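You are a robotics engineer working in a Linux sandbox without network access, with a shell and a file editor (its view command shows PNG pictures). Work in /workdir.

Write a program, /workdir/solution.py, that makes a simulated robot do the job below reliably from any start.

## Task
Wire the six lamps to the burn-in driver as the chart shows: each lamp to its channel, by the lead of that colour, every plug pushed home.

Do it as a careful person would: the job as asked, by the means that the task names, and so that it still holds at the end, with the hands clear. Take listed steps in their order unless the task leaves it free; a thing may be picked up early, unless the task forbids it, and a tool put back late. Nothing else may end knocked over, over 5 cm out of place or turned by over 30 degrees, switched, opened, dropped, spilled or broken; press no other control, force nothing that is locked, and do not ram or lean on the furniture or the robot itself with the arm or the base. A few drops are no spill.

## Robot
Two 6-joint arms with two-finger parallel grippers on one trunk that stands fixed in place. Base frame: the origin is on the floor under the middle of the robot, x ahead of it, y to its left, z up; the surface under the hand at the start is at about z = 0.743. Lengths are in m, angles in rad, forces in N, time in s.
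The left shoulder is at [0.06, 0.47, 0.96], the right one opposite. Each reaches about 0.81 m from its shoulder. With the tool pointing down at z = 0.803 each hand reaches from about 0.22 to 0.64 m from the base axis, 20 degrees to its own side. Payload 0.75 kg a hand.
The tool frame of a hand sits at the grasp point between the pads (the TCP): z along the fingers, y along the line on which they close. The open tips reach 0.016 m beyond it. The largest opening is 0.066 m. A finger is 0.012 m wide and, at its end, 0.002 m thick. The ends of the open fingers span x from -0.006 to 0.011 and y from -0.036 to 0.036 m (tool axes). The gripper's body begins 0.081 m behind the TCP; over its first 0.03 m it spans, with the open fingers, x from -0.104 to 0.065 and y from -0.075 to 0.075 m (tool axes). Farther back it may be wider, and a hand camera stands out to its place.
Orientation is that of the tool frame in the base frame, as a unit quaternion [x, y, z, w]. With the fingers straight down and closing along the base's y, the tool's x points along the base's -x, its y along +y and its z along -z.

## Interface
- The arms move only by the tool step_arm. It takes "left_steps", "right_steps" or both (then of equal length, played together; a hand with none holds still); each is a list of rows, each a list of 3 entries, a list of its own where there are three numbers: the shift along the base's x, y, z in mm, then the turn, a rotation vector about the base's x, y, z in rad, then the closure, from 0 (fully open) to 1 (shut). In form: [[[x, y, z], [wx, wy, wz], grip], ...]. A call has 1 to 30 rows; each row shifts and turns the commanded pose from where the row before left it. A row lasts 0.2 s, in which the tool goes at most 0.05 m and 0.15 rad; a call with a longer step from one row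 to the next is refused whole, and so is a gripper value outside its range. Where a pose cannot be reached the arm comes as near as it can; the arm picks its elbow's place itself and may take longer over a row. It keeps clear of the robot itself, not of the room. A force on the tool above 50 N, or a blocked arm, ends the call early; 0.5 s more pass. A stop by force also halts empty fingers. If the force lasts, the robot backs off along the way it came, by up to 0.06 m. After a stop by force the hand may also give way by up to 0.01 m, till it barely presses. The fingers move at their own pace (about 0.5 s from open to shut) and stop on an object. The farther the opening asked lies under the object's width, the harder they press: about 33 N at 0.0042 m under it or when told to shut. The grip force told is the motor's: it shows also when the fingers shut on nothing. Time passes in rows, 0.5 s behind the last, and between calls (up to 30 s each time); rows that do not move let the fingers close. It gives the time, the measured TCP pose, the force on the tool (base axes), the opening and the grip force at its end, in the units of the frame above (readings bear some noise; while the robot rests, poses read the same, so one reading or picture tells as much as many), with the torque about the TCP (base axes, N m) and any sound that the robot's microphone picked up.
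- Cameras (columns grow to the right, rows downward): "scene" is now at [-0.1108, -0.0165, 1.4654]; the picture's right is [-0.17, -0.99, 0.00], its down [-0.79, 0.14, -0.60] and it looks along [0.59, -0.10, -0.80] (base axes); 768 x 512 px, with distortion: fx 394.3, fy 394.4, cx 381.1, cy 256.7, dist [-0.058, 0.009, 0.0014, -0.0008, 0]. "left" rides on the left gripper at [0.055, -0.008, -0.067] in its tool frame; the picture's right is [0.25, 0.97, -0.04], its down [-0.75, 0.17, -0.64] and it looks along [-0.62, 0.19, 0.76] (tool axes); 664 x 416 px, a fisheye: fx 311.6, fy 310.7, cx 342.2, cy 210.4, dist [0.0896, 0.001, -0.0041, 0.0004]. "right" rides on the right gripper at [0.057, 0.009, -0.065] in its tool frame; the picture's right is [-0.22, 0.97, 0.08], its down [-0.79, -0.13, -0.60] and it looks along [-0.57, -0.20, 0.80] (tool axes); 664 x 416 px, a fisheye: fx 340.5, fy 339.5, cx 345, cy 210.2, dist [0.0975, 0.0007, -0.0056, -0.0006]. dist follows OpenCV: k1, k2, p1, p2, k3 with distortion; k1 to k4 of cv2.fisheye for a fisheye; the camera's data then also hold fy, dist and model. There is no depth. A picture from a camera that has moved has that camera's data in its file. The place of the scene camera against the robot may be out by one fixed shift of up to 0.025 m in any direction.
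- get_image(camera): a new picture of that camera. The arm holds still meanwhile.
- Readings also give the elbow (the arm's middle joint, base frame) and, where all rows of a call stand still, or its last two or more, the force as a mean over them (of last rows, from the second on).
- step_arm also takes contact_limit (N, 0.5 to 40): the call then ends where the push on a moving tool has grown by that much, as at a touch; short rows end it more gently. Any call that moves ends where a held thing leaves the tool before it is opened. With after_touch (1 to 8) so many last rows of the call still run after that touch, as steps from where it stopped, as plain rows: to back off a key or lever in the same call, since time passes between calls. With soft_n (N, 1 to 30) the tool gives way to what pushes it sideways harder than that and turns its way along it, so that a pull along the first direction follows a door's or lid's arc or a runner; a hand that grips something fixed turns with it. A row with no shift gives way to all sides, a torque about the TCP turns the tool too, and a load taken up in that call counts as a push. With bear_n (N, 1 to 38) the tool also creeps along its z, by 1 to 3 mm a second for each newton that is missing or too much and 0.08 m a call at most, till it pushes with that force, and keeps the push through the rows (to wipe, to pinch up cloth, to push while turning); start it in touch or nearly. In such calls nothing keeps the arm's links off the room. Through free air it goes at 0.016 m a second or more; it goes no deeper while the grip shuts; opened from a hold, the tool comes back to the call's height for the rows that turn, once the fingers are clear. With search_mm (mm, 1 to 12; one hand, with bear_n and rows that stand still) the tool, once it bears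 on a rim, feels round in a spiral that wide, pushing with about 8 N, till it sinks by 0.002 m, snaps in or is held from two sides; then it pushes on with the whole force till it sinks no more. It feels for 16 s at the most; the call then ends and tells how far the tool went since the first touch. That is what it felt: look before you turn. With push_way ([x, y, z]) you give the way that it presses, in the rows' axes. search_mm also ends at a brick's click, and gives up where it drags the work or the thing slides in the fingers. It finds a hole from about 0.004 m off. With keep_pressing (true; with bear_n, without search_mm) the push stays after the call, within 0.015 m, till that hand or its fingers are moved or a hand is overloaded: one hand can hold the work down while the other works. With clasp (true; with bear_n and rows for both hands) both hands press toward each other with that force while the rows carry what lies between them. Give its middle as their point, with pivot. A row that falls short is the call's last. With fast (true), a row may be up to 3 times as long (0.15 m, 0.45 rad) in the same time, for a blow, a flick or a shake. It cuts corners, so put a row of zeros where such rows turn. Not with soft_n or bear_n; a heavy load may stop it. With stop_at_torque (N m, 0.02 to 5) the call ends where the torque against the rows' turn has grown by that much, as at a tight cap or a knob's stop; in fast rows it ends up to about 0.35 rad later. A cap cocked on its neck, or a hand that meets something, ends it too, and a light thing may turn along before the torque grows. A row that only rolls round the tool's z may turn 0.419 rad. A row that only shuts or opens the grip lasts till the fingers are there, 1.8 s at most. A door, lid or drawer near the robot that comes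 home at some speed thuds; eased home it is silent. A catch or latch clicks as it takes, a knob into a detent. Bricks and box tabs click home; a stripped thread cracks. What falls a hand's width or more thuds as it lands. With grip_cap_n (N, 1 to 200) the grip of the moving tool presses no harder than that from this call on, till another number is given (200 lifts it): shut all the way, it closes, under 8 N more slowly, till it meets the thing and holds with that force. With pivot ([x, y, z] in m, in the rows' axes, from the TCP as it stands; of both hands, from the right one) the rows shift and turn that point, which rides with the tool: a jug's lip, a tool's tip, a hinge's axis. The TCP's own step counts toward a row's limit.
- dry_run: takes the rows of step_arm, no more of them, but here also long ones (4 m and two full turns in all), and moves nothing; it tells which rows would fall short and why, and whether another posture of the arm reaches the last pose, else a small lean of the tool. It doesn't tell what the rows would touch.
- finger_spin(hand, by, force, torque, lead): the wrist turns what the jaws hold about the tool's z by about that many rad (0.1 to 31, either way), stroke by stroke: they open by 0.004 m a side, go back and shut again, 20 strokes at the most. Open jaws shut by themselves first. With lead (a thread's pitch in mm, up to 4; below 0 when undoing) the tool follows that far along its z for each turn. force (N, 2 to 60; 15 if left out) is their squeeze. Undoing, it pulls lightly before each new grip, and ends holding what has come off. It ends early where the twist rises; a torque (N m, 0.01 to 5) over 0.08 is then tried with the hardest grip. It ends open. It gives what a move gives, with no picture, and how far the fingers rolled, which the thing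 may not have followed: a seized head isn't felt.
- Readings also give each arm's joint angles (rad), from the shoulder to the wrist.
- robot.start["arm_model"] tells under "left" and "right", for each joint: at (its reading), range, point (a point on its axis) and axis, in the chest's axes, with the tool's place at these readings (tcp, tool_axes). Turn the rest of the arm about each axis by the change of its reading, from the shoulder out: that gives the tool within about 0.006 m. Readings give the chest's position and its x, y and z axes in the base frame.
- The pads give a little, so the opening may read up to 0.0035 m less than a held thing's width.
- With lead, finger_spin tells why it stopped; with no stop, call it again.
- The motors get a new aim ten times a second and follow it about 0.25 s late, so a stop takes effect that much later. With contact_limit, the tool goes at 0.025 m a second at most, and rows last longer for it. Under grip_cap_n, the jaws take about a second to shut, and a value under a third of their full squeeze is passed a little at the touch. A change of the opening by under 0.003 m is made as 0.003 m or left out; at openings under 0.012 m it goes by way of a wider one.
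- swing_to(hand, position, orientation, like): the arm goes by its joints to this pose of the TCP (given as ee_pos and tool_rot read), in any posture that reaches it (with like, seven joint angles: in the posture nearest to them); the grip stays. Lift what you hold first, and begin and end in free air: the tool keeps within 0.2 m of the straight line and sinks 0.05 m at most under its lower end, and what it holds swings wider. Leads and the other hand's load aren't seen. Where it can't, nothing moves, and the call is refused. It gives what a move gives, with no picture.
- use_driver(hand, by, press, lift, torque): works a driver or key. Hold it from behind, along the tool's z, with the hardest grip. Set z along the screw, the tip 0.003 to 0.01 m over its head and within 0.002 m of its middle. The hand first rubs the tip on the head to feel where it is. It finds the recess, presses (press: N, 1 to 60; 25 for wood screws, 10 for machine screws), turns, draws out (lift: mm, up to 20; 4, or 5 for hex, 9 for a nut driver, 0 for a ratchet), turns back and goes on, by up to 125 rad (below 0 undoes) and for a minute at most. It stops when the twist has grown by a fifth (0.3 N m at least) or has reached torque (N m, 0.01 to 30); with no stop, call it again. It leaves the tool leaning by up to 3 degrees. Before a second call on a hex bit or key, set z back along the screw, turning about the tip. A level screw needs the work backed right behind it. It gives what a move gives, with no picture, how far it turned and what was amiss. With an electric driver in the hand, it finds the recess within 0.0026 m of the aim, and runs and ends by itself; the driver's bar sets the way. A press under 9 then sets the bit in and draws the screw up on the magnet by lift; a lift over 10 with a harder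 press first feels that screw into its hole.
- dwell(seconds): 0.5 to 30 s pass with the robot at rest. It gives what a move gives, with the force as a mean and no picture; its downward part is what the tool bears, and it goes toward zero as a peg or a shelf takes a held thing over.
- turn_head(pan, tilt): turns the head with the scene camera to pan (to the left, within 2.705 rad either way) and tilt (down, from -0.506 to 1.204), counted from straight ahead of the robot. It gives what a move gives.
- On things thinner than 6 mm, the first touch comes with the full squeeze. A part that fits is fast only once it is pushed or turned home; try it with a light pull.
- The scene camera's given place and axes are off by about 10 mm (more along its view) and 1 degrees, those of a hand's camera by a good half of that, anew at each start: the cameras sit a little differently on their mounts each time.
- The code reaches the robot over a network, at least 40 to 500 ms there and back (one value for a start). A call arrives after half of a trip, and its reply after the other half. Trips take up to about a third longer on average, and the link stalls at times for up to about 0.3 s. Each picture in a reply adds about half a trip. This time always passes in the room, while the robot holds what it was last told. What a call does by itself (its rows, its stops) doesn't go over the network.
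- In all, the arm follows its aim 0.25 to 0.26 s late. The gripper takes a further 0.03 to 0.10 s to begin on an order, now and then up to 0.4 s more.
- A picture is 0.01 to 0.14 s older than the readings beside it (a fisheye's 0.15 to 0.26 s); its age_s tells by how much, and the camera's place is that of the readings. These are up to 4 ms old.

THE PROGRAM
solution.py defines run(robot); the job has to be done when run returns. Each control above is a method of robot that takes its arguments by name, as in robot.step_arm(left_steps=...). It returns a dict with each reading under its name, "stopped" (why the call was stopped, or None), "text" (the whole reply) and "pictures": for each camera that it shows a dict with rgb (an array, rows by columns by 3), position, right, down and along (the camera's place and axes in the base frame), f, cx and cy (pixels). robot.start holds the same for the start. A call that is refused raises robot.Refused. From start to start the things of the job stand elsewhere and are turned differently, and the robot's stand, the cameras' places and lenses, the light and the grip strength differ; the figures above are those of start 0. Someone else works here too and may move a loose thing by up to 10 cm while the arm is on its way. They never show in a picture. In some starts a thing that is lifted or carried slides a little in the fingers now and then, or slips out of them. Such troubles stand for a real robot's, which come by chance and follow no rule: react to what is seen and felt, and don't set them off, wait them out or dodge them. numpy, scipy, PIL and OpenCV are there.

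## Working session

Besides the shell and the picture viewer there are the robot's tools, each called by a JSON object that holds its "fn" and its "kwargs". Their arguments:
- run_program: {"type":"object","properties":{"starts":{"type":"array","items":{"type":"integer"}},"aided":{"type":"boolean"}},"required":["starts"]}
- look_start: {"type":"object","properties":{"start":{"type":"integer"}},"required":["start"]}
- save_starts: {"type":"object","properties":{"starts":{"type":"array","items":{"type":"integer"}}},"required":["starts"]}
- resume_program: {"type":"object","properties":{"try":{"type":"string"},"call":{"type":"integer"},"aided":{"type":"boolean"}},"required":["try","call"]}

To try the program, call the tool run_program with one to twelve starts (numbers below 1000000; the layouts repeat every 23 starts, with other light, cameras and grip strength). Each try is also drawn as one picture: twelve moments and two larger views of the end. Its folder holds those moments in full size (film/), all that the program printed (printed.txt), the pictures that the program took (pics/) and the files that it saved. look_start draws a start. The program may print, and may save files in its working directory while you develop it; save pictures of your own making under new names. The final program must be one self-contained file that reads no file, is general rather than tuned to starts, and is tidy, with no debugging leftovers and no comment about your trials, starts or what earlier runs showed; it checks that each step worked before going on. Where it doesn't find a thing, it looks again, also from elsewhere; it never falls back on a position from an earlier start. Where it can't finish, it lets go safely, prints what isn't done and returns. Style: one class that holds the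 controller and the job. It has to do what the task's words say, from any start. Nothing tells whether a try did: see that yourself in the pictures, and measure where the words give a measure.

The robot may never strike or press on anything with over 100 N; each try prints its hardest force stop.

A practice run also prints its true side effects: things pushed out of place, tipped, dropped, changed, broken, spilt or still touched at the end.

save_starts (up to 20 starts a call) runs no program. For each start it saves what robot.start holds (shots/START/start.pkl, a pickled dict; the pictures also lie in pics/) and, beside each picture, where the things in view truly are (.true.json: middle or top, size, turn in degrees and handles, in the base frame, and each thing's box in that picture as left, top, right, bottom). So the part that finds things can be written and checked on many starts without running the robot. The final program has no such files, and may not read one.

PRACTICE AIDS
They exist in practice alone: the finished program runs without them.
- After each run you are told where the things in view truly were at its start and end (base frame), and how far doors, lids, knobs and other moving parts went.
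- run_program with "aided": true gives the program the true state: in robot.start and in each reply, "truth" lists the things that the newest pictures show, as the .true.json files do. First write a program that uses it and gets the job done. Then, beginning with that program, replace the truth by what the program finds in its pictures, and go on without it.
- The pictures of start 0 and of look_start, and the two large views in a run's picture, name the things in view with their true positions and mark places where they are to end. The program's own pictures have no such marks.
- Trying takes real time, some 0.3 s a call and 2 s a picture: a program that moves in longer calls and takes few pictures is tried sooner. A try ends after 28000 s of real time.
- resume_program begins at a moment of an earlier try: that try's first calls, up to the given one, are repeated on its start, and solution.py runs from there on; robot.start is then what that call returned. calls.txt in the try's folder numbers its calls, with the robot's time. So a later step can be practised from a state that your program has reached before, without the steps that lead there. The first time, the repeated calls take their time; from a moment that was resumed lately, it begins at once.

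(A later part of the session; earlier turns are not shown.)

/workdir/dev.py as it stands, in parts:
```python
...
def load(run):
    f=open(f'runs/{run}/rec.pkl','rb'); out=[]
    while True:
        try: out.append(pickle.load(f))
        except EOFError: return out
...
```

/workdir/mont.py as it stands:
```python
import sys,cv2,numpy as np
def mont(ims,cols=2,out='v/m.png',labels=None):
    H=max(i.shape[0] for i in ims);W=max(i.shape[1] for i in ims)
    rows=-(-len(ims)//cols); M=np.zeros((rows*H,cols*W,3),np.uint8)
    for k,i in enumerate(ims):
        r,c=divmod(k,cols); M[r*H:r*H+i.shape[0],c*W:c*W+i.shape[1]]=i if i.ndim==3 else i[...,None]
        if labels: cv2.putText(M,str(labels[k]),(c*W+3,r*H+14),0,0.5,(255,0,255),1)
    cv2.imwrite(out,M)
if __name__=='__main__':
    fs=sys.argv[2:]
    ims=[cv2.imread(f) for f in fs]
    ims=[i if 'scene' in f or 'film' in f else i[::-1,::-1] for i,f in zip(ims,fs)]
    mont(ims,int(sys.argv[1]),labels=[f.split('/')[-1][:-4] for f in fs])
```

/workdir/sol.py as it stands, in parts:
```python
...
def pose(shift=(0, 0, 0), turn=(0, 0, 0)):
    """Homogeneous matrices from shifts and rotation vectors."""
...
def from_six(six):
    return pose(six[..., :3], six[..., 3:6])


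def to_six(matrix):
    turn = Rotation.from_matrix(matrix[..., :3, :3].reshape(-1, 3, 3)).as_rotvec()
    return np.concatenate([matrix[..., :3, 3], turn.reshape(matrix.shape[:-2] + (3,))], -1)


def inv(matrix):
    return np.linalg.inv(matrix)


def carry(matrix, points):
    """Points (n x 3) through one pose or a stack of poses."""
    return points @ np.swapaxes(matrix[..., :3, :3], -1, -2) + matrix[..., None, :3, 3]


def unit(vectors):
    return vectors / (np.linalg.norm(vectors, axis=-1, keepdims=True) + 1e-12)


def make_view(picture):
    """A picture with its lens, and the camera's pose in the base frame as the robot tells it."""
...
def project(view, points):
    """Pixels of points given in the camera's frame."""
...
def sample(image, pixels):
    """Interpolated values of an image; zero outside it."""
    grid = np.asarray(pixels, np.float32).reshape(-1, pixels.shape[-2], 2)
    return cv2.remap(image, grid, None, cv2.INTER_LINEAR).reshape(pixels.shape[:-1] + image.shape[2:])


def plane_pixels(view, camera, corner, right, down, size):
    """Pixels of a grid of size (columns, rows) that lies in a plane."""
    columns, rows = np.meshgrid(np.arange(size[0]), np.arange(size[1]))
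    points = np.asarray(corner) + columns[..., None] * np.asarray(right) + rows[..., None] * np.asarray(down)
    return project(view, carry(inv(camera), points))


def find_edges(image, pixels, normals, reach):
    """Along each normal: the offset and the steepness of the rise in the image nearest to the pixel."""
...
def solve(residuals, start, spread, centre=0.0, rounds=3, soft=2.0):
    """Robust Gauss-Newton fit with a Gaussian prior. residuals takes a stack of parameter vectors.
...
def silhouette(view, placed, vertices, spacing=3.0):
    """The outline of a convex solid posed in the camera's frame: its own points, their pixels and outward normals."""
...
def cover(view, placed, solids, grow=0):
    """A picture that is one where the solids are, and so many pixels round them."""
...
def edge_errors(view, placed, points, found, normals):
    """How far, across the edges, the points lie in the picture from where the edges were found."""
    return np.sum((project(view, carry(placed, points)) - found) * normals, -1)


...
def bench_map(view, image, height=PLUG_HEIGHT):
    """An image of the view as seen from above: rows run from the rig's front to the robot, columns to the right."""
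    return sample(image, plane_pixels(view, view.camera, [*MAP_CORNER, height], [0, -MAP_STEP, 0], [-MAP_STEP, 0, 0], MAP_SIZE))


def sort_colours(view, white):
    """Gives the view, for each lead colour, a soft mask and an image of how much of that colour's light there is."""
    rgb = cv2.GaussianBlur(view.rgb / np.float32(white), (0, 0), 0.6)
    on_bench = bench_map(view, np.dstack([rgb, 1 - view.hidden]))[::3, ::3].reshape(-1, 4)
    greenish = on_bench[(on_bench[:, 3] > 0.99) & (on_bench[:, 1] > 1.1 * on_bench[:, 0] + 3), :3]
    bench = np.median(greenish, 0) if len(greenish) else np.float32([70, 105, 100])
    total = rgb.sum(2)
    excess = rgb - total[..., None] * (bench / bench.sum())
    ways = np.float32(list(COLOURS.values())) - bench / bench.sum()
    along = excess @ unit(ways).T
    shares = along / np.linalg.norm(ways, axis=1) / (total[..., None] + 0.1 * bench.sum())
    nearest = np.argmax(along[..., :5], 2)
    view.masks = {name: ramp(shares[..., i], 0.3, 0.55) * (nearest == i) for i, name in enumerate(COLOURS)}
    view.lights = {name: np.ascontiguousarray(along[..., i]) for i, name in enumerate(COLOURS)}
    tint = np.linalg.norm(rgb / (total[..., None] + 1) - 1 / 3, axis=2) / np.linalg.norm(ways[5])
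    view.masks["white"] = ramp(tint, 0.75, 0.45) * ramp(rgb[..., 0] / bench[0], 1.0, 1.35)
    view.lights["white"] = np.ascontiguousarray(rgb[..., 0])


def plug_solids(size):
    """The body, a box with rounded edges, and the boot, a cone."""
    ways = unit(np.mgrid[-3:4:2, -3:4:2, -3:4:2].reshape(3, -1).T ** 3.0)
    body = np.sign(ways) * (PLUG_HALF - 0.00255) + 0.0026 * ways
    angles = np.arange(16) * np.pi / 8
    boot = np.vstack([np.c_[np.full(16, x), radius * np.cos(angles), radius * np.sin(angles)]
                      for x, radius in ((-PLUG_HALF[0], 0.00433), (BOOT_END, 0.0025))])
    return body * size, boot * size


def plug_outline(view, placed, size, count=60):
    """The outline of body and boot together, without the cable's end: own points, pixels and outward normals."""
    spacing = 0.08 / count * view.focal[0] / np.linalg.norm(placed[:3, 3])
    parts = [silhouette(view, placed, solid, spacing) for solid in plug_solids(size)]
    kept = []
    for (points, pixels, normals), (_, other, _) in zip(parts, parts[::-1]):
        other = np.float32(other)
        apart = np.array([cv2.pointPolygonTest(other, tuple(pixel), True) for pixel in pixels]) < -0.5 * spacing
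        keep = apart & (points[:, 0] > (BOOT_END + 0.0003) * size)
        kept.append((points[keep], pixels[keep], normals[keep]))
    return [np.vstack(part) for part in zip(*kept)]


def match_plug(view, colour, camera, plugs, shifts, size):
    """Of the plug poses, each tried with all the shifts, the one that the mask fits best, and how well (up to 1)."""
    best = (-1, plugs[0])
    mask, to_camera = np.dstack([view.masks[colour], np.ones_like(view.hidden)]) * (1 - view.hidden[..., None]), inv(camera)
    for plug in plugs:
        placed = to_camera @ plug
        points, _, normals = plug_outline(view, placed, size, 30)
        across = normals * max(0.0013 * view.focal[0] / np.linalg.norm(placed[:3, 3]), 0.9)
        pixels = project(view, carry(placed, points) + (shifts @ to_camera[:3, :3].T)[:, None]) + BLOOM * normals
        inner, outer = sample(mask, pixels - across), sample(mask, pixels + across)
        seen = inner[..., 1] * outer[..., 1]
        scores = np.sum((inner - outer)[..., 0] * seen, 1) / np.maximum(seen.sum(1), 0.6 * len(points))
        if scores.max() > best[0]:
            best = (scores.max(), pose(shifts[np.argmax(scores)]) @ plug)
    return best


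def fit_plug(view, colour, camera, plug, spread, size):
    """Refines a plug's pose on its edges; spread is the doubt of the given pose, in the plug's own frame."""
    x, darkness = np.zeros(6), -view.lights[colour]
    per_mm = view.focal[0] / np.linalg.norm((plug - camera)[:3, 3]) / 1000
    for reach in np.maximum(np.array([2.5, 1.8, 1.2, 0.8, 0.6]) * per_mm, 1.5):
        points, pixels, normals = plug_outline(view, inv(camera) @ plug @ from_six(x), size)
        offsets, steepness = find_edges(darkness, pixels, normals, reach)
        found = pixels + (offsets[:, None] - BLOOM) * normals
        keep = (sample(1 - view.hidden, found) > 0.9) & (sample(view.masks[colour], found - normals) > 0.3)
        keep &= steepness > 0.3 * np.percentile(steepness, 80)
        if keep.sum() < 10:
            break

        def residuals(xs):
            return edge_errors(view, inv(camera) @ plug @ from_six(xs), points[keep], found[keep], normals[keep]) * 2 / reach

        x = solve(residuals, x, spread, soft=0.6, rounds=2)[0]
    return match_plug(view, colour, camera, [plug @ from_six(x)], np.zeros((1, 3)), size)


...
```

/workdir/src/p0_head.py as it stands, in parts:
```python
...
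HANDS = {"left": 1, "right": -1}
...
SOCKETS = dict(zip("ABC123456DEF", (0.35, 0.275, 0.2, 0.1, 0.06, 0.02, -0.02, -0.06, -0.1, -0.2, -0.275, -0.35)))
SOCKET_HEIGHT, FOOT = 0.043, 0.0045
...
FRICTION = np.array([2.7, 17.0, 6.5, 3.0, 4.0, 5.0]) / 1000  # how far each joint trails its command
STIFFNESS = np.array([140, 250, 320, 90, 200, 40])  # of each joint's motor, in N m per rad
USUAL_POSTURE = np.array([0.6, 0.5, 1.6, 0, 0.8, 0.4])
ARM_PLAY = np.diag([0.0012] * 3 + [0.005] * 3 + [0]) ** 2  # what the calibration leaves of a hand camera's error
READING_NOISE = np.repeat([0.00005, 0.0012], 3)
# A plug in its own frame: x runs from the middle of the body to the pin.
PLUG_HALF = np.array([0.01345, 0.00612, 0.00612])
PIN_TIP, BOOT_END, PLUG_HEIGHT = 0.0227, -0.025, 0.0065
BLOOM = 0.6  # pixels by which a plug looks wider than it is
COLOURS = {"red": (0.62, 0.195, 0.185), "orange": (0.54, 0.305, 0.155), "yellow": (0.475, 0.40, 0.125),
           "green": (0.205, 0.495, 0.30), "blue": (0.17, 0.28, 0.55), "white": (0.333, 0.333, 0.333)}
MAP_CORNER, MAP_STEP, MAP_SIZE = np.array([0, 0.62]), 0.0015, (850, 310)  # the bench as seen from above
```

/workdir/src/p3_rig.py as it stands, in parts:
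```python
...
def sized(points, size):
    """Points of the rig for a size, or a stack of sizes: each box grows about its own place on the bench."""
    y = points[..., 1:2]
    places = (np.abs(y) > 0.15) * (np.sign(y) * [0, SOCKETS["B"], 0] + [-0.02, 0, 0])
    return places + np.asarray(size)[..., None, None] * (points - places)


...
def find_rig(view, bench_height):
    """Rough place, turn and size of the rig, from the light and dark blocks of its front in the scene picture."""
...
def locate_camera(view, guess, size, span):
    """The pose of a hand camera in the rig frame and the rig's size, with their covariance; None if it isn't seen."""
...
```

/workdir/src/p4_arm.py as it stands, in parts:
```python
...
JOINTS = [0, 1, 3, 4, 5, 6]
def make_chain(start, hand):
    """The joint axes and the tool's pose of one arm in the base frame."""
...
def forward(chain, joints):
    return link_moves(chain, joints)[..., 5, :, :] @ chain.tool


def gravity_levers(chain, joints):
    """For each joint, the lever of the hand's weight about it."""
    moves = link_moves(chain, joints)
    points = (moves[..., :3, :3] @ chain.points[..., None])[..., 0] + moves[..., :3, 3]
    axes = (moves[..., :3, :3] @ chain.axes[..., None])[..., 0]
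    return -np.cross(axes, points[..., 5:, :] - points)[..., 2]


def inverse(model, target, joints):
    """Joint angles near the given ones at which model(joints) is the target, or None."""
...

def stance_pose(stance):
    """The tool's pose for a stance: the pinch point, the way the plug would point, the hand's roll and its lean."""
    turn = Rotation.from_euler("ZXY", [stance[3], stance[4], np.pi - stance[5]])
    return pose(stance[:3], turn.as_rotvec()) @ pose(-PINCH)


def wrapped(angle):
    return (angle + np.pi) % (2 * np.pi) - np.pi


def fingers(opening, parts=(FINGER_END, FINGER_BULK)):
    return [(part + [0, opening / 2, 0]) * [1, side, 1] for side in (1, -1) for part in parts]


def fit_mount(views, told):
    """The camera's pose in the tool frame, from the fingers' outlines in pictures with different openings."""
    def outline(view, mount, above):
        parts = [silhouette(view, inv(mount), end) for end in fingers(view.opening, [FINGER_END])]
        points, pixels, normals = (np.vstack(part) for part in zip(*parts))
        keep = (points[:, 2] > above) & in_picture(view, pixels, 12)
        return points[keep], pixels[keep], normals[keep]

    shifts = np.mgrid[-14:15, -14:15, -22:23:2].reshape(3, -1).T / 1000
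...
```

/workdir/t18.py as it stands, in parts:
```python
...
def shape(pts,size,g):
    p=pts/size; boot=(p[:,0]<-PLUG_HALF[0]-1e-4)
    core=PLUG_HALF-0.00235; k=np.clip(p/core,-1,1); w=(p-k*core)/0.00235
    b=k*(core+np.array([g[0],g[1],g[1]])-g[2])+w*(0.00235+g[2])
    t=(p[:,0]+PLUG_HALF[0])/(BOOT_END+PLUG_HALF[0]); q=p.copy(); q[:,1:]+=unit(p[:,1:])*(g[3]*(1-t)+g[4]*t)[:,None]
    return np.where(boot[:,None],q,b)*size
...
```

View /workdir/runs/011_start15/film.png

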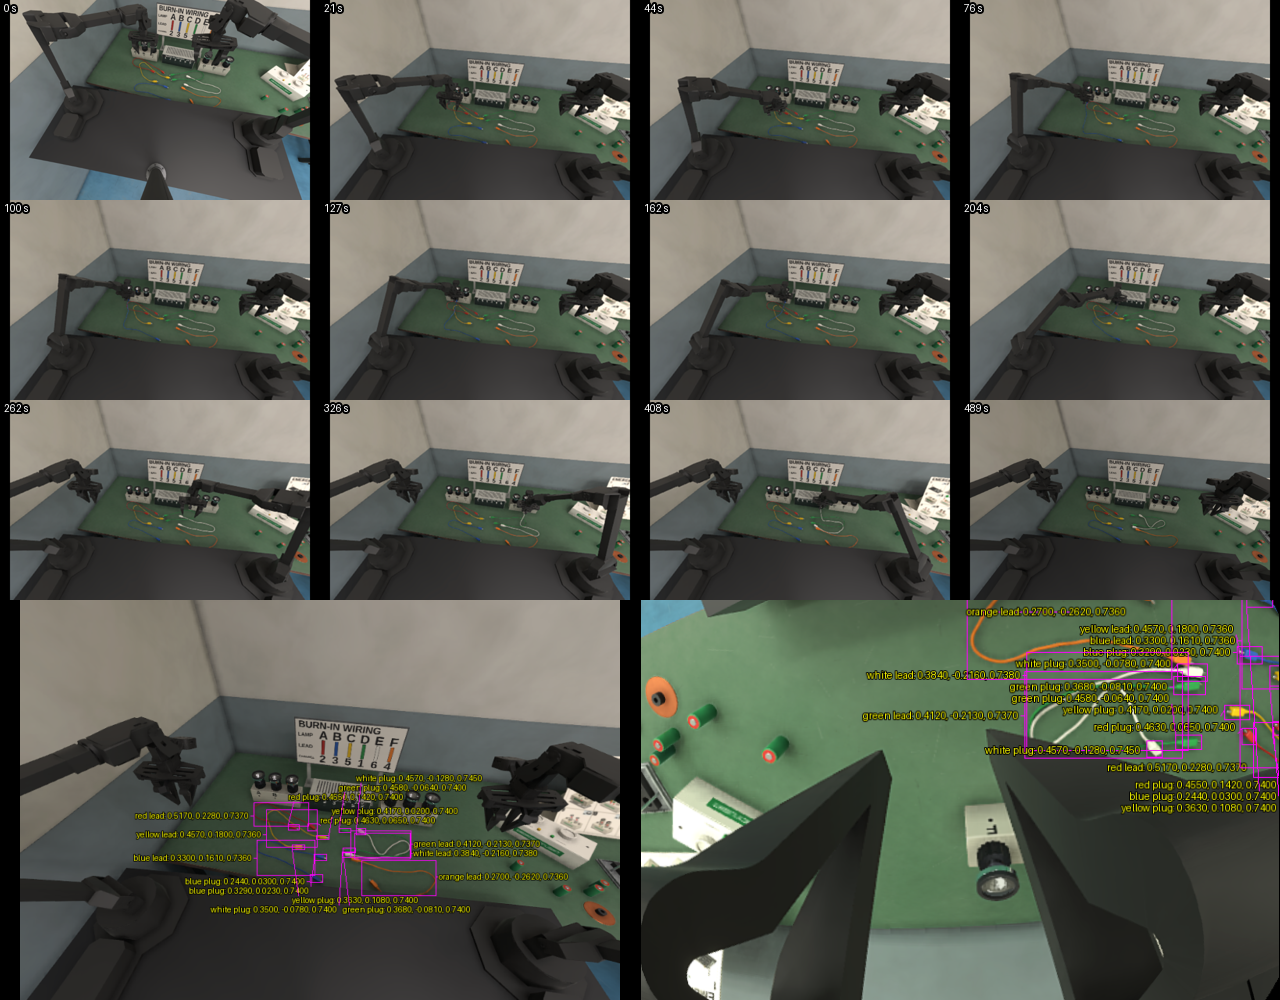

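```bash
cd /workdir && python3 - <<'EOF'
from dev import *
L=load('011_start17')
for n in (235,234,233):
    r=L[n][2]; print({k:v for k,v in r.items() if not k.startswith(('left_','right_','chest','head','text'))}, r['right_contact_force'])
print(set(k for _,_,r in L[1:] for k in r if not k.startswith(('left_','right_'))))
EOF
grep -n -A12 " F near" runs/011_start17/out.txt | sed -E 's/ +/ /g' | cut -c1-120
```

```text
{'stopped': 'stopped in row 5 (right hand): the force on the tool passed its limit at 50 N (the readings are from after the stop); the commanded pose is now the measured one', 'clock': 401.6, "right joints allow a turn about the tool's z of": [2.618, -3.491], 'stops so far': '1, the hardest at 50 N', 'stopped in row 5 (right hand)': 'the force on the tool passed its limit at 50 N (the readings are from after the stop); the commanded pose is now the measured one', 'pictures': {}} [-0.3, -0.6, 4.4]
{'stopped': None, 'clock': 400.0, "right joints allow a turn about the tool's z of": [2.618, -3.491], 'heard': 'snap', 'pictures': {}} [-35.4, -7.6, 2.5]
{'stopped': None, 'clock': 398.2, "right joints allow a turn about the tool's z of": [2.618, -3.491], 'pictures': {}} [-32.5, -9.3, -0.2]
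{'pictures', 'chest axes', "right joints allow a turn about the tool's z of", 'clock', "left joints allow a turn about the tool's z of", 'taken', 'text', 'head pan, tilt', 'heard', 'stopped in row 5 (right hand)', 'stopped', 'chest position', 'stops so far'}
90:227 F near [ -6.7 -1.2 -1.8 -1.7 2.5 -0.0] [ -19.5 -5.7 2.7] held [ -0.2 0.3 -2.1 -1.1 -10.0 -20.4] q [ 0.4 0.7 1.5 -
91-228 in [ -1.2 1.0 -0.1 1.0 1.6 0.6] [ -1.2 -0.1 -0.4]
92-229 4 [ -0.4 0.8 -0.5 1.9 6.6 1.4] [ 0.6 0.9 -0.3]
93-230 8 [ 0.5 -0.5 -0.6 1.2 5.1 2.2] [ 6.8 4.9 1.9]
94-231 12 [ 2.2 -0.9 -1.2 0.6 2.4 2.1] [ -4.5 1.7 -1.0]
95-232 16 [ 3.9 -0.6 -1.2 3.4 4.2 2.7] [ 3.8 5.9 -0.4]
96-233 20 [ 6.5 -0.9 -1.2 4.0 1.4 0.7] [ -13.9 0.4 -2.9]
97- call 234 heard: snap
98-234 24 [ 8.0 -0.6 -1.1 3.9 4.6 -1.7] [ -16.5 2.4 -0.2]
99- call 235 stopped in row 5 (right hand): the force on the tool passed its limit at 50 N (the readings are from after 
100-235 24 [ 8.1 -0.8 -1.1 1.9 7.7 -4.7] [ 19.2 5.1 1.7]
101-237 rel [ 6.9 -0.8 -0.9 3.2 12.9 -7.0] [ 29.7 1.7 -0.7] held [ -0.3 0.4 -2.0 -0.6 -9.3 -19.9]
102- call 238 heard: pop
```

```bash
cd /workdir && rm -rf src_old && cp -r src src_old && python3 - <<'EOF'
p='src/p0_head.py'; s=open(p).read()
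s=s.replace("PLUG_HALF = np.array([0.01345, 0.00612, 0.00612])","PLUG_HALF = np.array([0.01376, 0.00626, 0.00626])")
s=s.replace("PIN_TIP, BOOT_END, PLUG_HEIGHT = 0.0227, -0.025, 0.0065","PIN_TIP, BOOT_END, PLUG_HEIGHT, CABLE_HEIGHT = 0.0232, -0.0255, 0.006, 0.002\nLEAD_SPAN = 0.39  # how far apart the plugs of a lead may be taken")
s=s.replace("PINCH =","""CORNERS = np.mgrid[-1:2, -1:2, -1:2].reshape(3, -1).T
HAND_BODY = CORNERS * [0.085, 0.075, 0.015] + [-0.02, 0, -0.096]
CAMERA_BODY = CORNERS * [0.022, 0.022, 0.013] + [0, 0, -0.013]  # in the camera's frame
DECK_FRONT, DECK_TOP = 0.16, 0.845  # the robot's own deck in the base frame, with some room
GAP = 0.022  # the opening with which the fingers go round a plug
PINCH =""")
open(p,'w').write(s)

p='src/p4_arm.py'; s=open(p).read()
a=s.index('def stance_pose'); b=s.index('def wrapped')
s=s[:a]+'''def stance_pose(stance):
    """The tool's pose for a stance: the pinch point, the way the plug would point, the hand's roll and its lean."""
    stance = np.asarray(stance, float)
    turn = Rotation.from_euler("ZXY", stance[..., 3:] * [1, 1, -1] + [0, 0, np.pi])
    return pose(stance[..., :3], turn.as_rotvec()) @ pose(-PINCH)


def raised(stance, height):
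    return np.asarray(stance, float) + [0, 0, height, 0, 0, 0]


'''+s[b:]
a=s.index('def fit_mount')
s=s[:a]+'''def hand_points(mount):
    """Points all over the hand, with its fingers at the working gap."""
    between = [((part[:, None] + part) / 2)[np.triu_indices(len(part))] for part in fingers(GAP)]
    return np.vstack([*between, HAND_BODY, carry(mount, CAMERA_BODY)])


def meets_deck(points):
    return np.any((points[..., 0] < DECK_FRONT) & (points[..., 2] < DECK_TOP), -1)


'''+s[a:]
open(p,'w').write(s)
EOF
cat > src/p5_plug.py <<'EOF'


# ---------------------------------------------------------------- the leads

def ramp(values, low, high):
    return np.clip((values - low) / (high - low), 0, 1)


def heading(angles):
    return np.stack([np.cos(angles), np.sin(angles), np.zeros_like(angles)], -1)


def yaw_of(matrix):
    return np.arctan2(matrix[..., 1, 0], matrix[..., 0, 0])


def yawed(places, yaws):
    return pose(places, np.asarray(yaws)[..., None] * [0, 0, 1])


def grid(*axes):
    """All combinations of the values, one to a row."""
    return np.stack(np.meshgrid(*axes, indexing="ij"), -1).reshape(-1, len(axes)).astype(float)


def bench_map(view, image):
    """An image of the view as seen from above: rows run from the rig's front to the robot, columns to the right."""
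    return sample(image, plane_pixels(view, view.camera, [*MAP_CORNER, PLUG_HEIGHT], [0, -MAP_STEP, 0],
                                      [-MAP_STEP, 0, 0], MAP_SIZE))


def sort_colours(view, white):
    """Gives the view, for each lead colour, a soft mask and an image of how much of that colour's light there is."""
    def excess(origin):
        ways = np.float32(list(COLOURS.values())[:5]) - origin
        along = (rgb - total * origin) @ unit(ways).T
        return along, along / np.maximum(np.linalg.norm(ways, axis=1), 0.18) / (total + 0.1 * bench.sum())

    rgb = cv2.GaussianBlur(view.rgb / np.float32(white), (0, 0), 0.6)
    on_bench = bench_map(view, np.dstack([rgb, 1 - view.hidden]))[::3, ::3].reshape(-1, 4)
    greenish = on_bench[(on_bench[:, 3] > 0.99) & (on_bench[:, 1] > 1.1 * on_bench[:, 0] + 3), :3]
    bench = np.median(greenish, 0) if len(greenish) else np.float32([80, 110, 108])
    total = rgb.sum(2, keepdims=True)
    (lights, from_bench), (_, from_grey) = excess(bench / bench.sum()), excess(np.float32(1 / 3))
    masks = ramp(from_bench, 0.25, 0.45) * ramp(from_grey, 0.1, 0.25) * (lights == lights.max(2, keepdims=True))
    tint = np.linalg.norm(rgb / (total + 1) - 1 / 3, axis=2) / max(np.linalg.norm(bench / bench.sum() - 1 / 3), 0.05)
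    whiteness = ramp(tint, 0.75, 0.45) * ramp(rgb[..., 0] / bench[0], 1.0, 1.35)
    view.masks = dict(zip(COLOURS, cv2.split(np.float32(np.dstack([masks, whiteness])))))
    view.lights = dict(zip(COLOURS, cv2.split(np.float32(np.dstack([lights, rgb[..., 0]])))))


def plug_solids(size):
    """The body, a box with rounded edges, and the boot, a cone."""
    ways = unit(grid(*[[-27, -1, 1, 27]] * 3))
    body = np.sign(ways) * (PLUG_HALF - 0.0026) + 0.00265 * ways
    ring = heading(np.arange(16) * np.pi / 8)[:, ::-1]
    boot = np.vstack([0.00443 * ring - [PLUG_HALF[0], 0, 0], 0.00255 * ring + [BOOT_END, 0, 0]])
    return body * size, boot * size


def plug_outline(view, placed, size, count=60):
    """The outline of body and boot together, without the cable's end: own points, pixels and outward normals."""
    spacing = 0.08 / count * view.focal[0] / np.linalg.norm(placed[:3, 3])
    parts = [silhouette(view, placed, solid, spacing) for solid in plug_solids(size)]
    kept = []
    for (points, pixels, normals), (_, other, _) in zip(parts, parts[::-1]):
        other = np.float32(other)
        apart = np.array([cv2.pointPolygonTest(other, tuple(pixel), True) for pixel in pixels]) < -0.5 * spacing
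        keep = apart & (points[:, 0] > (BOOT_END + 0.0003) * size)
        kept.append((points[keep], pixels[keep], normals[keep]))
    return [np.vstack(part) for part in zip(*kept)]


def match_plug(view, colour, plugs, shifts, size):
    """Of the plug poses, each tried with all the shifts, the one that the mask fits best, and how well (up to 1)."""
    best = (-1, plugs[0])
    mask, to_camera = cv2.merge([view.masks[colour], 1 - view.hidden]), inv(view.camera)
    for plug in plugs:
        placed = to_camera @ plug
        points, _, normals = plug_outline(view, placed, size, 36)
        across = normals * max(0.0013 * view.focal[0] / np.linalg.norm(placed[:3, 3]), 0.9)
        pixels = project(view, carry(placed, points) + (shifts @ to_camera[:3, :3].T)[:, None]) + BLOOM * normals
        inner, outer = sample(mask, pixels - across), sample(mask, pixels + across)
        seen = inner[..., 1] * outer[..., 1]
        scores = np.sum((inner - outer)[..., 0] * seen, 1) / np.maximum(seen.sum(1), 0.6 * len(points))
        if scores.max() > best[0]:
            best = (scores.max(), pose(shifts[np.argmax(scores)]) @ plug)
    return best


def fit_plug(view, colour, plug, spread, size):
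    """Refines a plug's pose on its edges; spread is the doubt of the given pose, in the plug's own frame."""
    x, darkness, placed = np.zeros(6), -view.lights[colour], inv(view.camera) @ plug
    per_mm = view.focal[0] / np.linalg.norm(placed[:3, 3]) / 1000
    for reach in np.maximum(np.array([2.5, 1.8, 1.2, 0.8, 0.6]) * per_mm, 1.5):
        points, pixels, normals = plug_outline(view, placed @ from_six(x), size)
        offsets, steepness = find_edges(darkness, pixels, normals, reach)
        found = pixels + (offsets[:, None] - BLOOM) * normals
        keep = (sample(1 - view.hidden, found) > 0.9) & (sample(view.masks[colour], found - normals) > 0.3)
        keep &= steepness > 0.3 * np.percentile(steepness, 80)
        if keep.sum() < 10:
            break

        def residuals(xs):
            return edge_errors(view, placed @ from_six(xs), points[keep], found[keep], normals[keep]) * 2 / reach

        x = solve(residuals, x, spread, soft=0.6, rounds=2)[0]
    score, plug = match_plug(view, colour, [plug @ from_six(x)], np.zeros((1, 3)), size)
    return SimpleNamespace(colour=colour, pose=plug, place=plug[:3, 3], score=score, eye=view.camera[:3, 3], socket=None)


def distinct(plugs):
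    """The plugs without those that overlap an earlier one of their colour."""
    kept = []
    for plug in plugs:
        if all(np.linalg.norm((plug.place - other.place) @ other.pose[:3, :2] / PLUG_HALF[:2]) > 1.7
               for other in kept if other.colour == plug.colour):
            kept.append(plug)
    return kept


def find_plugs(view, colour, size, near, within):
    """The plugs of a colour that lie on the bench near a place, the best match first."""
    solid = np.uint8(bench_map(view, view.masks[colour] * (1 - view.hidden)) > 0.5)
    depth = cv2.distanceTransform(cv2.morphologyEx(solid, cv2.MORPH_CLOSE, np.ones((3, 3))), cv2.DIST_L2, 5)
    row, column = np.int32((MAP_CORNER - near[:2]) / MAP_STEP)
    depth *= cv2.circle(np.zeros_like(depth), (column, row), int(within / MAP_STEP), 1, -1)
    depth[:4] = 0
    shifts = grid(range(-5, 6), range(-5, 6), [0]) * 0.0015
    found = []
    for _ in range(16):
        _, thickness, _, (column, row) = cv2.minMaxLoc(depth)
        if thickness * MAP_STEP < 0.005:
            break
        cv2.circle(depth, (column, row), round(0.009 / MAP_STEP), 0, -1)
        spot = np.r_[MAP_CORNER - np.array([row, column]) * MAP_STEP, PLUG_HEIGHT * size]
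        score, plug = match_plug(view, colour, yawed(spot, np.arange(24) * np.pi / 12), shifts, size)
        if score > 0.35:
            found.append(fit_plug(view, colour, plug, [0.003, 0.003, 0.001, 0.1, 0.04, 0.2], size))
    return distinct(sorted((plug for plug in found if plug.score > 0.5), key=lambda plug: -plug.score))


def mark_cables(view, plugs, size):
    """Gives the view an image of what shows of each colour besides these plugs."""
    rest = np.ones_like(view.hidden)
    for plug in plugs:
        placed = inv(view.camera) @ plug.pose
        pin = (CORNERS * [0.005, 0.0025, 0.0025] + [PIN_TIP - 0.005, 0, 0]) * size
        rest *= 1 - cover(view, placed, [*plug_solids(size), pin], int(1.5 + 0.3 / np.linalg.norm(placed[:3, 3])))
    view.cables = cv2.GaussianBlur(cv2.merge(list(view.masks.values())), (0, 0), 0.8) * rest[..., None]


def cables_at(views, points):
    """How much of each colour the nearest view shows at the points; below zero where none sees them."""
    shown, nearest = np.full(points.shape[:-1] + (len(COLOURS),), -0.1), np.full(points.shape[:-1], np.inf)
    for view in views:
        local = carry(inv(view.camera), points)
        pixels, distance = project(view, local), np.linalg.norm(local, axis=-1)
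        better = (distance < nearest) & (sample(1 - view.hidden, pixels) > 0.9)
        shown[better], nearest[better] = sample(view.cables, pixels)[better], distance[better]
    return shown


def follow_cable(views, colour, place, way, steps, first_turn=0.7):
    """Poses along a cable, CABLE_STEP apart, from a place and a way on; each points back to where it began."""
    own, poses, turns = list(COLOURS).index(colour), [], np.arange(-first_turn, first_turn + 0.01, 0.1)
    place = np.r_[place[:2], CABLE_HEIGHT]
    for _ in range(steps):
        shown = cables_at(views, place + heading(way + turns)[:, None] * CABLE_STEP * np.c_[[0.5, 1, 1.5, 2]])
        fits = gaussian_filter1d(np.maximum(shown[..., own], 0.4 * shown.max(-1)).mean(1), 1.0, mode="nearest")
        if fits.max() < 0.3:
            break
        way += turns[np.argmax(fits - 0.05 * np.abs(turns))]
        place, turns = place + CABLE_STEP * heading(way), np.linspace(-0.7, 0.7, 15)
        poses.append(yawed(place, way + np.pi))
    return poses


def refit_cable(view, colour, guess):
    """The pose of the piece of cable nearest to a guess, or None."""
    trials = grid([0], np.arange(-0.016, 0.0161, 0.0005), [0], np.linspace(-0.4, 0.4, 9))
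    poses = guess @ yawed(trials[:, :3], trials[:, 3])
    probes = grid(np.linspace(-0.008, 0.008, 5), [-0.005, -0.0015, 0.0015, 0.005], [0])
    shown = cables_at([view], carry(poses, probes))[..., list(COLOURS).index(colour)]
    fits = shown @ np.where(np.abs(probes[:, 1]) < 0.003, 0.1, -0.05) - 10 * np.abs(trials[:, 1])
    return poses[np.argmax(fits)] if fits.max() > 0.4 else None
EOF
sed -i 's/^LEAD_SPAN = 0.39/CABLE_STEP = 0.008\nLEAD_SPAN = 0.39/' src/p0_head.py
python3 - <<'EOF'
import pickle,numpy as np
s=pickle.load(open('/workdir/shots/0/start.pkl','rb')); np.set_printoptions(precision=3,suppress=True)
for h in ('left',):
    m=s['arm_model'][h]
    for k in m: print(k,np.array(m[k]).tolist())
EOF
```

```text
at [1.04336, 0.1974, 0.0, 1.24215, -0.00017, 1.71548, 1.04179]
range [[-3.05433, 3.05433], [-1.81514, 1.22173], [0.0, 0.0], [0.03491, 3.10669], [-3.05433, 3.05433], [-1.8326, 2.19911], [-3.05433, 3.05433]]
point [[0.06, 0.47, -0.0481], [0.06, 0.47, 0.0], [0.06, 0.47, 0.0], [0.119, 0.3687, 0.2825], [0.2188, 0.1973, 0.3086], [0.2687, 0.1117, 0.3217], [0.268, 0.1129, 0.217]]
axis [[0.0, 0.0, -1.0], [0.8641, 0.5033, 0.0], [0.0, 0.0, 0.0], [0.8641, 0.5033, 0.0], [-0.499, 0.8567, -0.1308], [0.8641, 0.5033, 0.0002], [0.0066, -0.0118, 0.9999]]
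slides [False, False, False, False, False, False, False]
tcp [0.2674, 0.114, 0.122]
tool_axes [[-1.0, 0.0008, 0.0059], [0.0009, 0.9999, 0.0118], [-0.0058, 0.0118, -0.9999]]
```

```bash
cd /workdir && cat > src/p7_job.py <<'EOF'


class Wiring:
    """The controller and the job."""

    def __init__(self, robot):
        self.robot = robot
        self.state = robot.start
        self.arms = [SimpleNamespace(name=name, side=side, index=index, chain=make_chain(robot.start, name), grip=0.0,
                                     lead=np.zeros(6), sightings=[], fix=np.eye(4), parked=False)
                     for index, (name, side) in enumerate(HANDS.items())]
        self.expected = np.r_[0, 0, 0, 0, 1.0, np.zeros(48)]
        self.numbers = self.expected.copy()
        self.chart = {}  # socket: colour
        self.home = set()  # the sockets that have their plug
        self.views = []  # pictures of the bench since a lead was last touched
        self.failures = []  # jobs that went wrong
        self.spots = []  # where leads were put down: colour, place
        self.take_readings(robot.start)

    # ------------------------------------------------------------ where the hands are

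    @property
    def size(self):
        return self.numbers[4]

    def take_readings(self, reply):
        self.state = reply
        for arm in self.arms:
            told = pose(reply[arm.name + "_ee_pos"], Rotation.from_quat(reply[arm.name + "_tool_rot"]).as_rotvec())
            rough = np.array(reply[arm.name + "_joint angles"])[JOINTS]
            arm.joints = solve(lambda joints: to_six(inv(told) @ forward(arm.chain, joints)) / READING_NOISE,
                               rough, np.full(6, 0.0006), rough, rounds=1, soft=1e3)[0]
            arm.opening = reply[arm.name + "_opening"]
            arm.force = np.linalg.norm(reply[arm.name + "_contact_force"])

    def true_pose(self, arm, joints, part=np.eye(4), numbers=None):
        """Where the tool, or a part on it, truly is in the rig frame at these joint readings.

        The numbers are the rig's place, turn and size, and for each arm the joints' offsets, their sag under the
        hand's weight, their errors of scale, and the twist of the hand on the wrist.
        """
        numbers = self.numbers if numbers is None else numbers
        offset, sag, gain, twist = np.split(numbers[..., 5 + 24 * arm.index:29 + 24 * arm.index], 4, -1)
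        bent = joints + offset + sag * gravity_levers(arm.chain, joints) + gain * np.sin(joints - USUAL_POSTURE)
        return inv(yawed(numbers[..., :3], numbers[..., 3])) @ forward(arm.chain, bent) @ from_six(twist) @ part

    def from_base(self, points):
        return carry(inv(yawed(self.numbers[:3], self.numbers[3])), np.array(points, float))

    def to_base(self, points):
        return carry(yawed(self.numbers[:3], self.numbers[3]), np.array(points, float))

    def socket(self, name):
        return sized(np.array([[0, SOCKETS[name], SOCKET_HEIGHT]]), self.size)[0]

    def seat(self, name):
        """The pose of a plug that is home in a socket."""
        return pose(self.socket(name) - [PLUG_HALF[0] * self.size, 0, 0])

    def tool(self, arm):
        return arm.fix @ self.true_pose(arm, arm.joints)

    def stance(self, arm, tool=None):
        """The stance for a pose of the tool; by default the present one."""
        tool = self.tool(arm) if tool is None else tool
        yaw, roll, pitch = Rotation.from_matrix(tool[:3, :3]).as_euler("ZXY")
        yaw = wrapped(yaw + 0.9 * arm.side) - 0.9 * arm.side
        return np.r_[carry(tool, PINCH[None])[0], yaw, roll, wrapped(np.pi - pitch)]

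    def posture(self, arm, stance, near=None):
        """Joint readings for a stance, or None if it is out of reach."""
        if near is None:
            ahead, aside, _ = self.to_base([stance[:3]])[0] - arm.chain.points[0]
            waist = -arm.side * np.arctan2(aside, ahead)
            near = [waist, 0.6, 1.6, 0, 0.9, wrapped(waist + arm.side * (stance[3] + self.numbers[3]))]
        return inverse(lambda joints: arm.fix @ self.true_pose(arm, joints), stance_pose(stance), near)

    def can_take(self, arm, tool):
        """Whether the arm has a sound posture for this pose of the tool."""
        joints = self.posture(arm, self.stance(arm, tool))
        if joints is None or meets_deck(carry(forward(arm.chain, joints), arm.points)):
            return False
        return np.all((JOINT_LOW < wrapped(joints)) & (wrapped(joints) < JOINT_HIGH))

    def stretch(self, arm, tools):
        """How far the wrist is from the shoulder, for a stack of tool poses."""
        wrist = carry(inv(arm.chain.tool), arm.chain.points[4:5])
        return np.linalg.norm(self.to_base(carry(tools, wrist))[..., 0, :] - arm.chain.points[1], axis=-1)

    def has_room(self, arm, tools):
        """For a stack of tool poses: whether the hand keeps off the rig, its plugs, the bench and the robot's deck."""
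        points = carry(tools, arm.points)
        x, y, z = np.moveaxis(points, -1, 0)
        hits = (x > -0.006) & (z < np.where(np.abs(y) < 0.14, 0.105, 0.145)) | (x > 0.1) | (np.abs(y) > 0.56)
        hits |= (z < 0.008) & (arm.points[:, 2] < -0.02)
        for name in self.home:
            hits |= (x > -0.052) & (z < 0.056) & (np.abs(y - self.socket(name)[1]) < 0.018)
        return ~hits.any(-1) & ~meets_deck(self.to_base(points))

    # ------------------------------------------------------------ moving

    def command(self, arm, aims, rest):
        """Takes the motors' aim through these joint angles. Tells whether that ran without a stop."""
        rows = []
        for aim in aims:
            before, after = forward(arm.chain, np.array([arm.aim, aim]))
            shift, turn = (after - before)[:3, 3] * 1000, to_six(after @ inv(before))[3:]
            parts = int(max(np.linalg.norm(shift) / 49, np.linalg.norm(turn) / 0.148)) + 1
            rows += [[(shift / parts).tolist(), (turn / parts).tolist(), arm.grip]] * parts
            arm.aim = aim
        rows += [[[0, 0, 0], [0, 0, 0], arm.grip]] * rest
        for first in range(0, len(rows), 30):
            self.take_readings(self.robot.step_arm(**{arm.name + "_steps": rows[first:first + 30]}))
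            if self.state["stopped"]:
                arm.aim, arm.lead = arm.joints, np.zeros(6)
                return False
        return True

    def drive(self, arm, path, rest):
        """Plays a path of joint readings. Each joint is commanded ahead by what its friction holds back."""
        arm.aim, last, aims = arm.joints + arm.lead, arm.joints, []
        for joints in path:
            arm.lead = np.clip(arm.lead + FRICTION * (joints - last) / 0.0006, -FRICTION, FRICTION)
            aims.append(joints + arm.lead)
            last = joints
        return self.command(arm, aims, rest)

    def move(self, arm, *stances, pace=0.04):
        """Goes through the stances on straight lines, by pace a row. Tells whether that ran without a stop."""
        here, joints, path = self.stance(arm), arm.joints, []
        for stance in stances:
            change = np.array(stance, float) - here
            end = self.posture(arm, stance)
            if end is not None:
                wrist_turn = arm.side * (wrapped(end[5]) - joints[5])
                change[3] = wrist_turn + wrapped(change[3] - wrist_turn)
            length = max(np.linalg.norm(change[:3]), 0.28 * np.linalg.norm(change[3:]))
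            count = int(max(1.57 * length / pace, np.sqrt(length / 0.002))) + 1
            for share in np.sin(np.arange(1, count + 1) / count * np.pi / 2) ** 2:
                found = self.posture(arm, here + share * change, joints)
                if found is not None:
                    joints = np.clip(found, arm.chain.limits[:, 0] + 0.025, arm.chain.limits[:, 1] - 0.025)
                    path.append(joints)
            here = here + change
        arm.parked = False
        return self.drive(arm, path, rest=1 if pace > 0.02 else 2)

    def travel(self, arm, stance, *further):
        """Goes up, across and down to a stance, as low as the hand has room, with the other arm out of the way."""
        self.park(self.arms[1 - arm.index])
        here = self.stance(arm)
        for height in (0.068, 0.1, 0.13, 0.16, 0.19):
            route = [raised(end, max(height - end[2], 0)) for end in (here, stance)]
            if self.has_room(arm, stance_pose(np.linspace(*route, 20)))[1:-1].all():
                break
        return self.move(arm, *route, stance, *further)

    def settle(self, arm, stance, within):
        """Goes the last bit to a stance, and corrects it. Tells whether the hand came that near."""
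        for _ in range(3):
            if not self.move(arm, stance, pace=0.01):
                return False
            if np.linalg.norm((self.stance(arm) - stance)[:3]) < within:
                return True
        return False

    def press(self, arm, stance, force, point):
        """Aims at a stance with the motors wound up so that this point of the tool pushes straight along x."""
        joints = self.posture(arm, stance, arm.joints)
        behind = self.posture(arm, stance - [0.001, 0, 0, 0, 0, 0], arm.joints)
        if joints is None or behind is None:
            return False
        depths = self.true_pose(arm, joints + np.vstack([np.zeros(6), 1e-5 * np.eye(6)]), pose(point))[:, 0, 3]
        arm.lead = FRICTION * np.clip((joints - behind) / 0.0002, -1, 1) * np.clip(force / 4, -1, 1)
        aim = joints + arm.lead + force * (depths[1:] - depths[0]) / 1e-5 / STIFFNESS
        return self.command(arm, np.linspace(arm.aim, aim, 5)[1:], rest=2)

    def set_opening(self, arm, opening):
        arm.grip = closure(opening)
        self.drive(arm, [], rest=2)

    def park(self, arm):
        if not arm.parked:
            arm.grip = 0.0
            self.move(arm, np.r_[self.from_base([[0.27, 0.4 * arm.side, 1.02]])[0], -self.numbers[3], 0, 0])
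            arm.parked = True

    # ------------------------------------------------------------ looking

    def picture(self, arm):
        view = make_view(self.robot.get_image(camera=arm.name)["pictures"][arm.name])
        view.opening = arm.opening
        return view

    def look(self, arm, spans=(0.008, 0.02), learn=True):
        """A picture of a hand camera with its pose in the rig frame. Where the rig shows, that corrects the arm."""
        view = self.picture(arm)
        view.hidden = cover(view, inv(arm.mount), fingers(arm.opening), 4)
        modelled = self.true_pose(arm, arm.joints, arm.mount)
        view.sighting = next(filter(None, (locate_camera(view, modelled, self.size, span) for span in spans)), None)
        arm.fix = np.eye(4)
        if view.sighting:
            weight = inv(view.sighting.doubt + ARM_PLAY)
            if learn:
                arm.sightings.append((arm.joints, view.sighting.camera, view.sighting.size, np.linalg.cholesky(weight).T))
                self.calibrate()
                modelled = self.true_pose(arm, arm.joints, arm.mount)
            error = np.r_[to_six(inv(modelled) @ view.sighting.camera), view.sighting.size - self.size]
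            arm.fix = modelled @ from_six(ARM_PLAY @ weight @ error) @ inv(modelled)
        view.camera = arm.fix @ modelled
        return view

    def calibrate(self):
        """Fits the rig's place and the arms' errors to all sightings of the rig."""
        records = [(arm, *map(np.array, zip(*arm.sightings))) for arm in self.arms if arm.sightings]

        def residuals(stack):
            errors = [weights @ np.dstack([to_six(inv(seen) @ self.true_pose(arm, joints, arm.mount, stack[:, None])),
                                           stack[:, 4:5] - sizes])[..., None] for arm, joints, seen, sizes, weights in records]
            return np.hstack([error.reshape(len(stack), -1) for error in errors])

        arm_spread = np.r_[0.02, 0.02, 0.02, 0.05, 0.04, 0.05, [0.04] * 6, [0.012] * 6, [0.003] * 3, [0.015] * 3]
        spread = np.r_[0.03, 0.03, 0.015, 0.02, 0.02, arm_spread, arm_spread]
        self.numbers = solve(residuals, self.numbers, spread, self.expected, soft=3.0)[0]

    def survey_rig(self):
        """Finds the rig and reads the chart with the scene camera, the arms out of its way."""
        for arm in self.arms:
            self.park(arm)
        for pan, tilt in ((0.1, 0.8), (0.4, 0.8), (-0.2, 0.8), (0.1, 0.6), (0.1, 1.0)):
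            self.take_readings(self.robot.turn_head(pan=pan, tilt=tilt))
            view = make_view(self.robot.get_image(camera="scene")["pictures"]["scene"])
            score, rig = find_rig(view, 0.743)
            if score > 0.6:
                self.expected[:5] = self.numbers[:5] = rig
                self.chart = read_chart(view, inv(yawed(rig[:3], rig[3])) @ view.told)
                if self.chart:
                    return True
        return False

    def learn_arm(self, arm):
        """Finds the camera's place on the hand, then the arm's errors and the camera's white from views of the rig."""
        def at(base_y, x, z, yaw, roll, lean):
            y = np.clip(self.from_base([[0.45, base_y * arm.side, 0.8]])[0, 1], -0.3, 0.3)
            return [x, y, z, yaw * arm.side, roll * arm.side, lean]

        self.park(self.arms[1 - arm.index])
        self.move(arm, at(0.2, -0.24, 0.18, 0, 0, -0.1))
        views = []
        for opening in (0.016, 0.038, 0.066):
            self.set_opening(arm, opening)
            views.append(self.picture(arm))
        arm.mount, _ = fit_mount(views, inv(forward(arm.chain, arm.joints)) @ views[-1].told)
        arm.points = hand_points(arm.mount)
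        views = []
        for stance in (at(0.17, -0.14, 0.13, 0, 0, 0.35), at(0.28, -0.1, 0.08, 0, 0, 0.3),
                       at(0.05, -0.085, 0.07, 0, -0.3, 0.45), at(0.1, -0.16, 0.07, -0.9, 0, 0.45),
                       at(0.2, -0.2, 0.09, 0.6, 0, 0.3)):
            self.move(arm, stance)
            views.append(self.look(arm, spans=(0.021, 0.05) if arm.sightings else (0.05,)))
        arm.white = find_white(views, self.size)
        return len(arm.sightings) >= 3
EOF
cat > src/p6_chart.py <<'EOF'


def read_chart(view, camera):
    return dict(zip("ABCDEF235164", ["red", "blue", "yellow", "green", "white", "orange"] * 2))
EOF
python3 - <<'EOF'
p='/workdir/src/p3_rig.py'; s=open(p).read()
s+='''

def find_white(views, size):
    """The colour of the lamp boxes' white fronts in these views."""
    points = sized(np.array([[0, side * y, 0.022] for side in (1, -1) for y in np.linspace(0.18, 0.37, 30)]), size)
    samples = [np.ones((1, 3))]
    for view in views:
        pixels = project(view, carry(inv(view.camera), points))
        samples.append(sample(view.rgb, pixels)[sample(1 - view.hidden, pixels) > 0.9] + 1)
    samples = np.vstack(samples)
    return np.median(samples / samples[:, 1:2], 0)
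'''
open(p,'w').write(s)
p='/workdir/src/p4_arm.py'; s=open(p).read()
s=s.replace('def fingers(','''def closure(opening):
    return float(np.clip(1 - opening / 0.066, 0, 1))


def fingers(''')
open(p,'w').write(s)
p='/workdir/src/p0_head.py'; s=open(p).read()
s=s.replace("ARM_PLAY =","JOINT_LOW, JOINT_HIGH = [-2.9, -1.7, 0.6, -2.0, 0.2, -2.9], [2.9, 1.17, 3.0, 2.0, 2.1, 2.9]  # of postures to work in\nARM_PLAY =")
open(p,'w').write(s)
EOF
```

```text
(no output)
```

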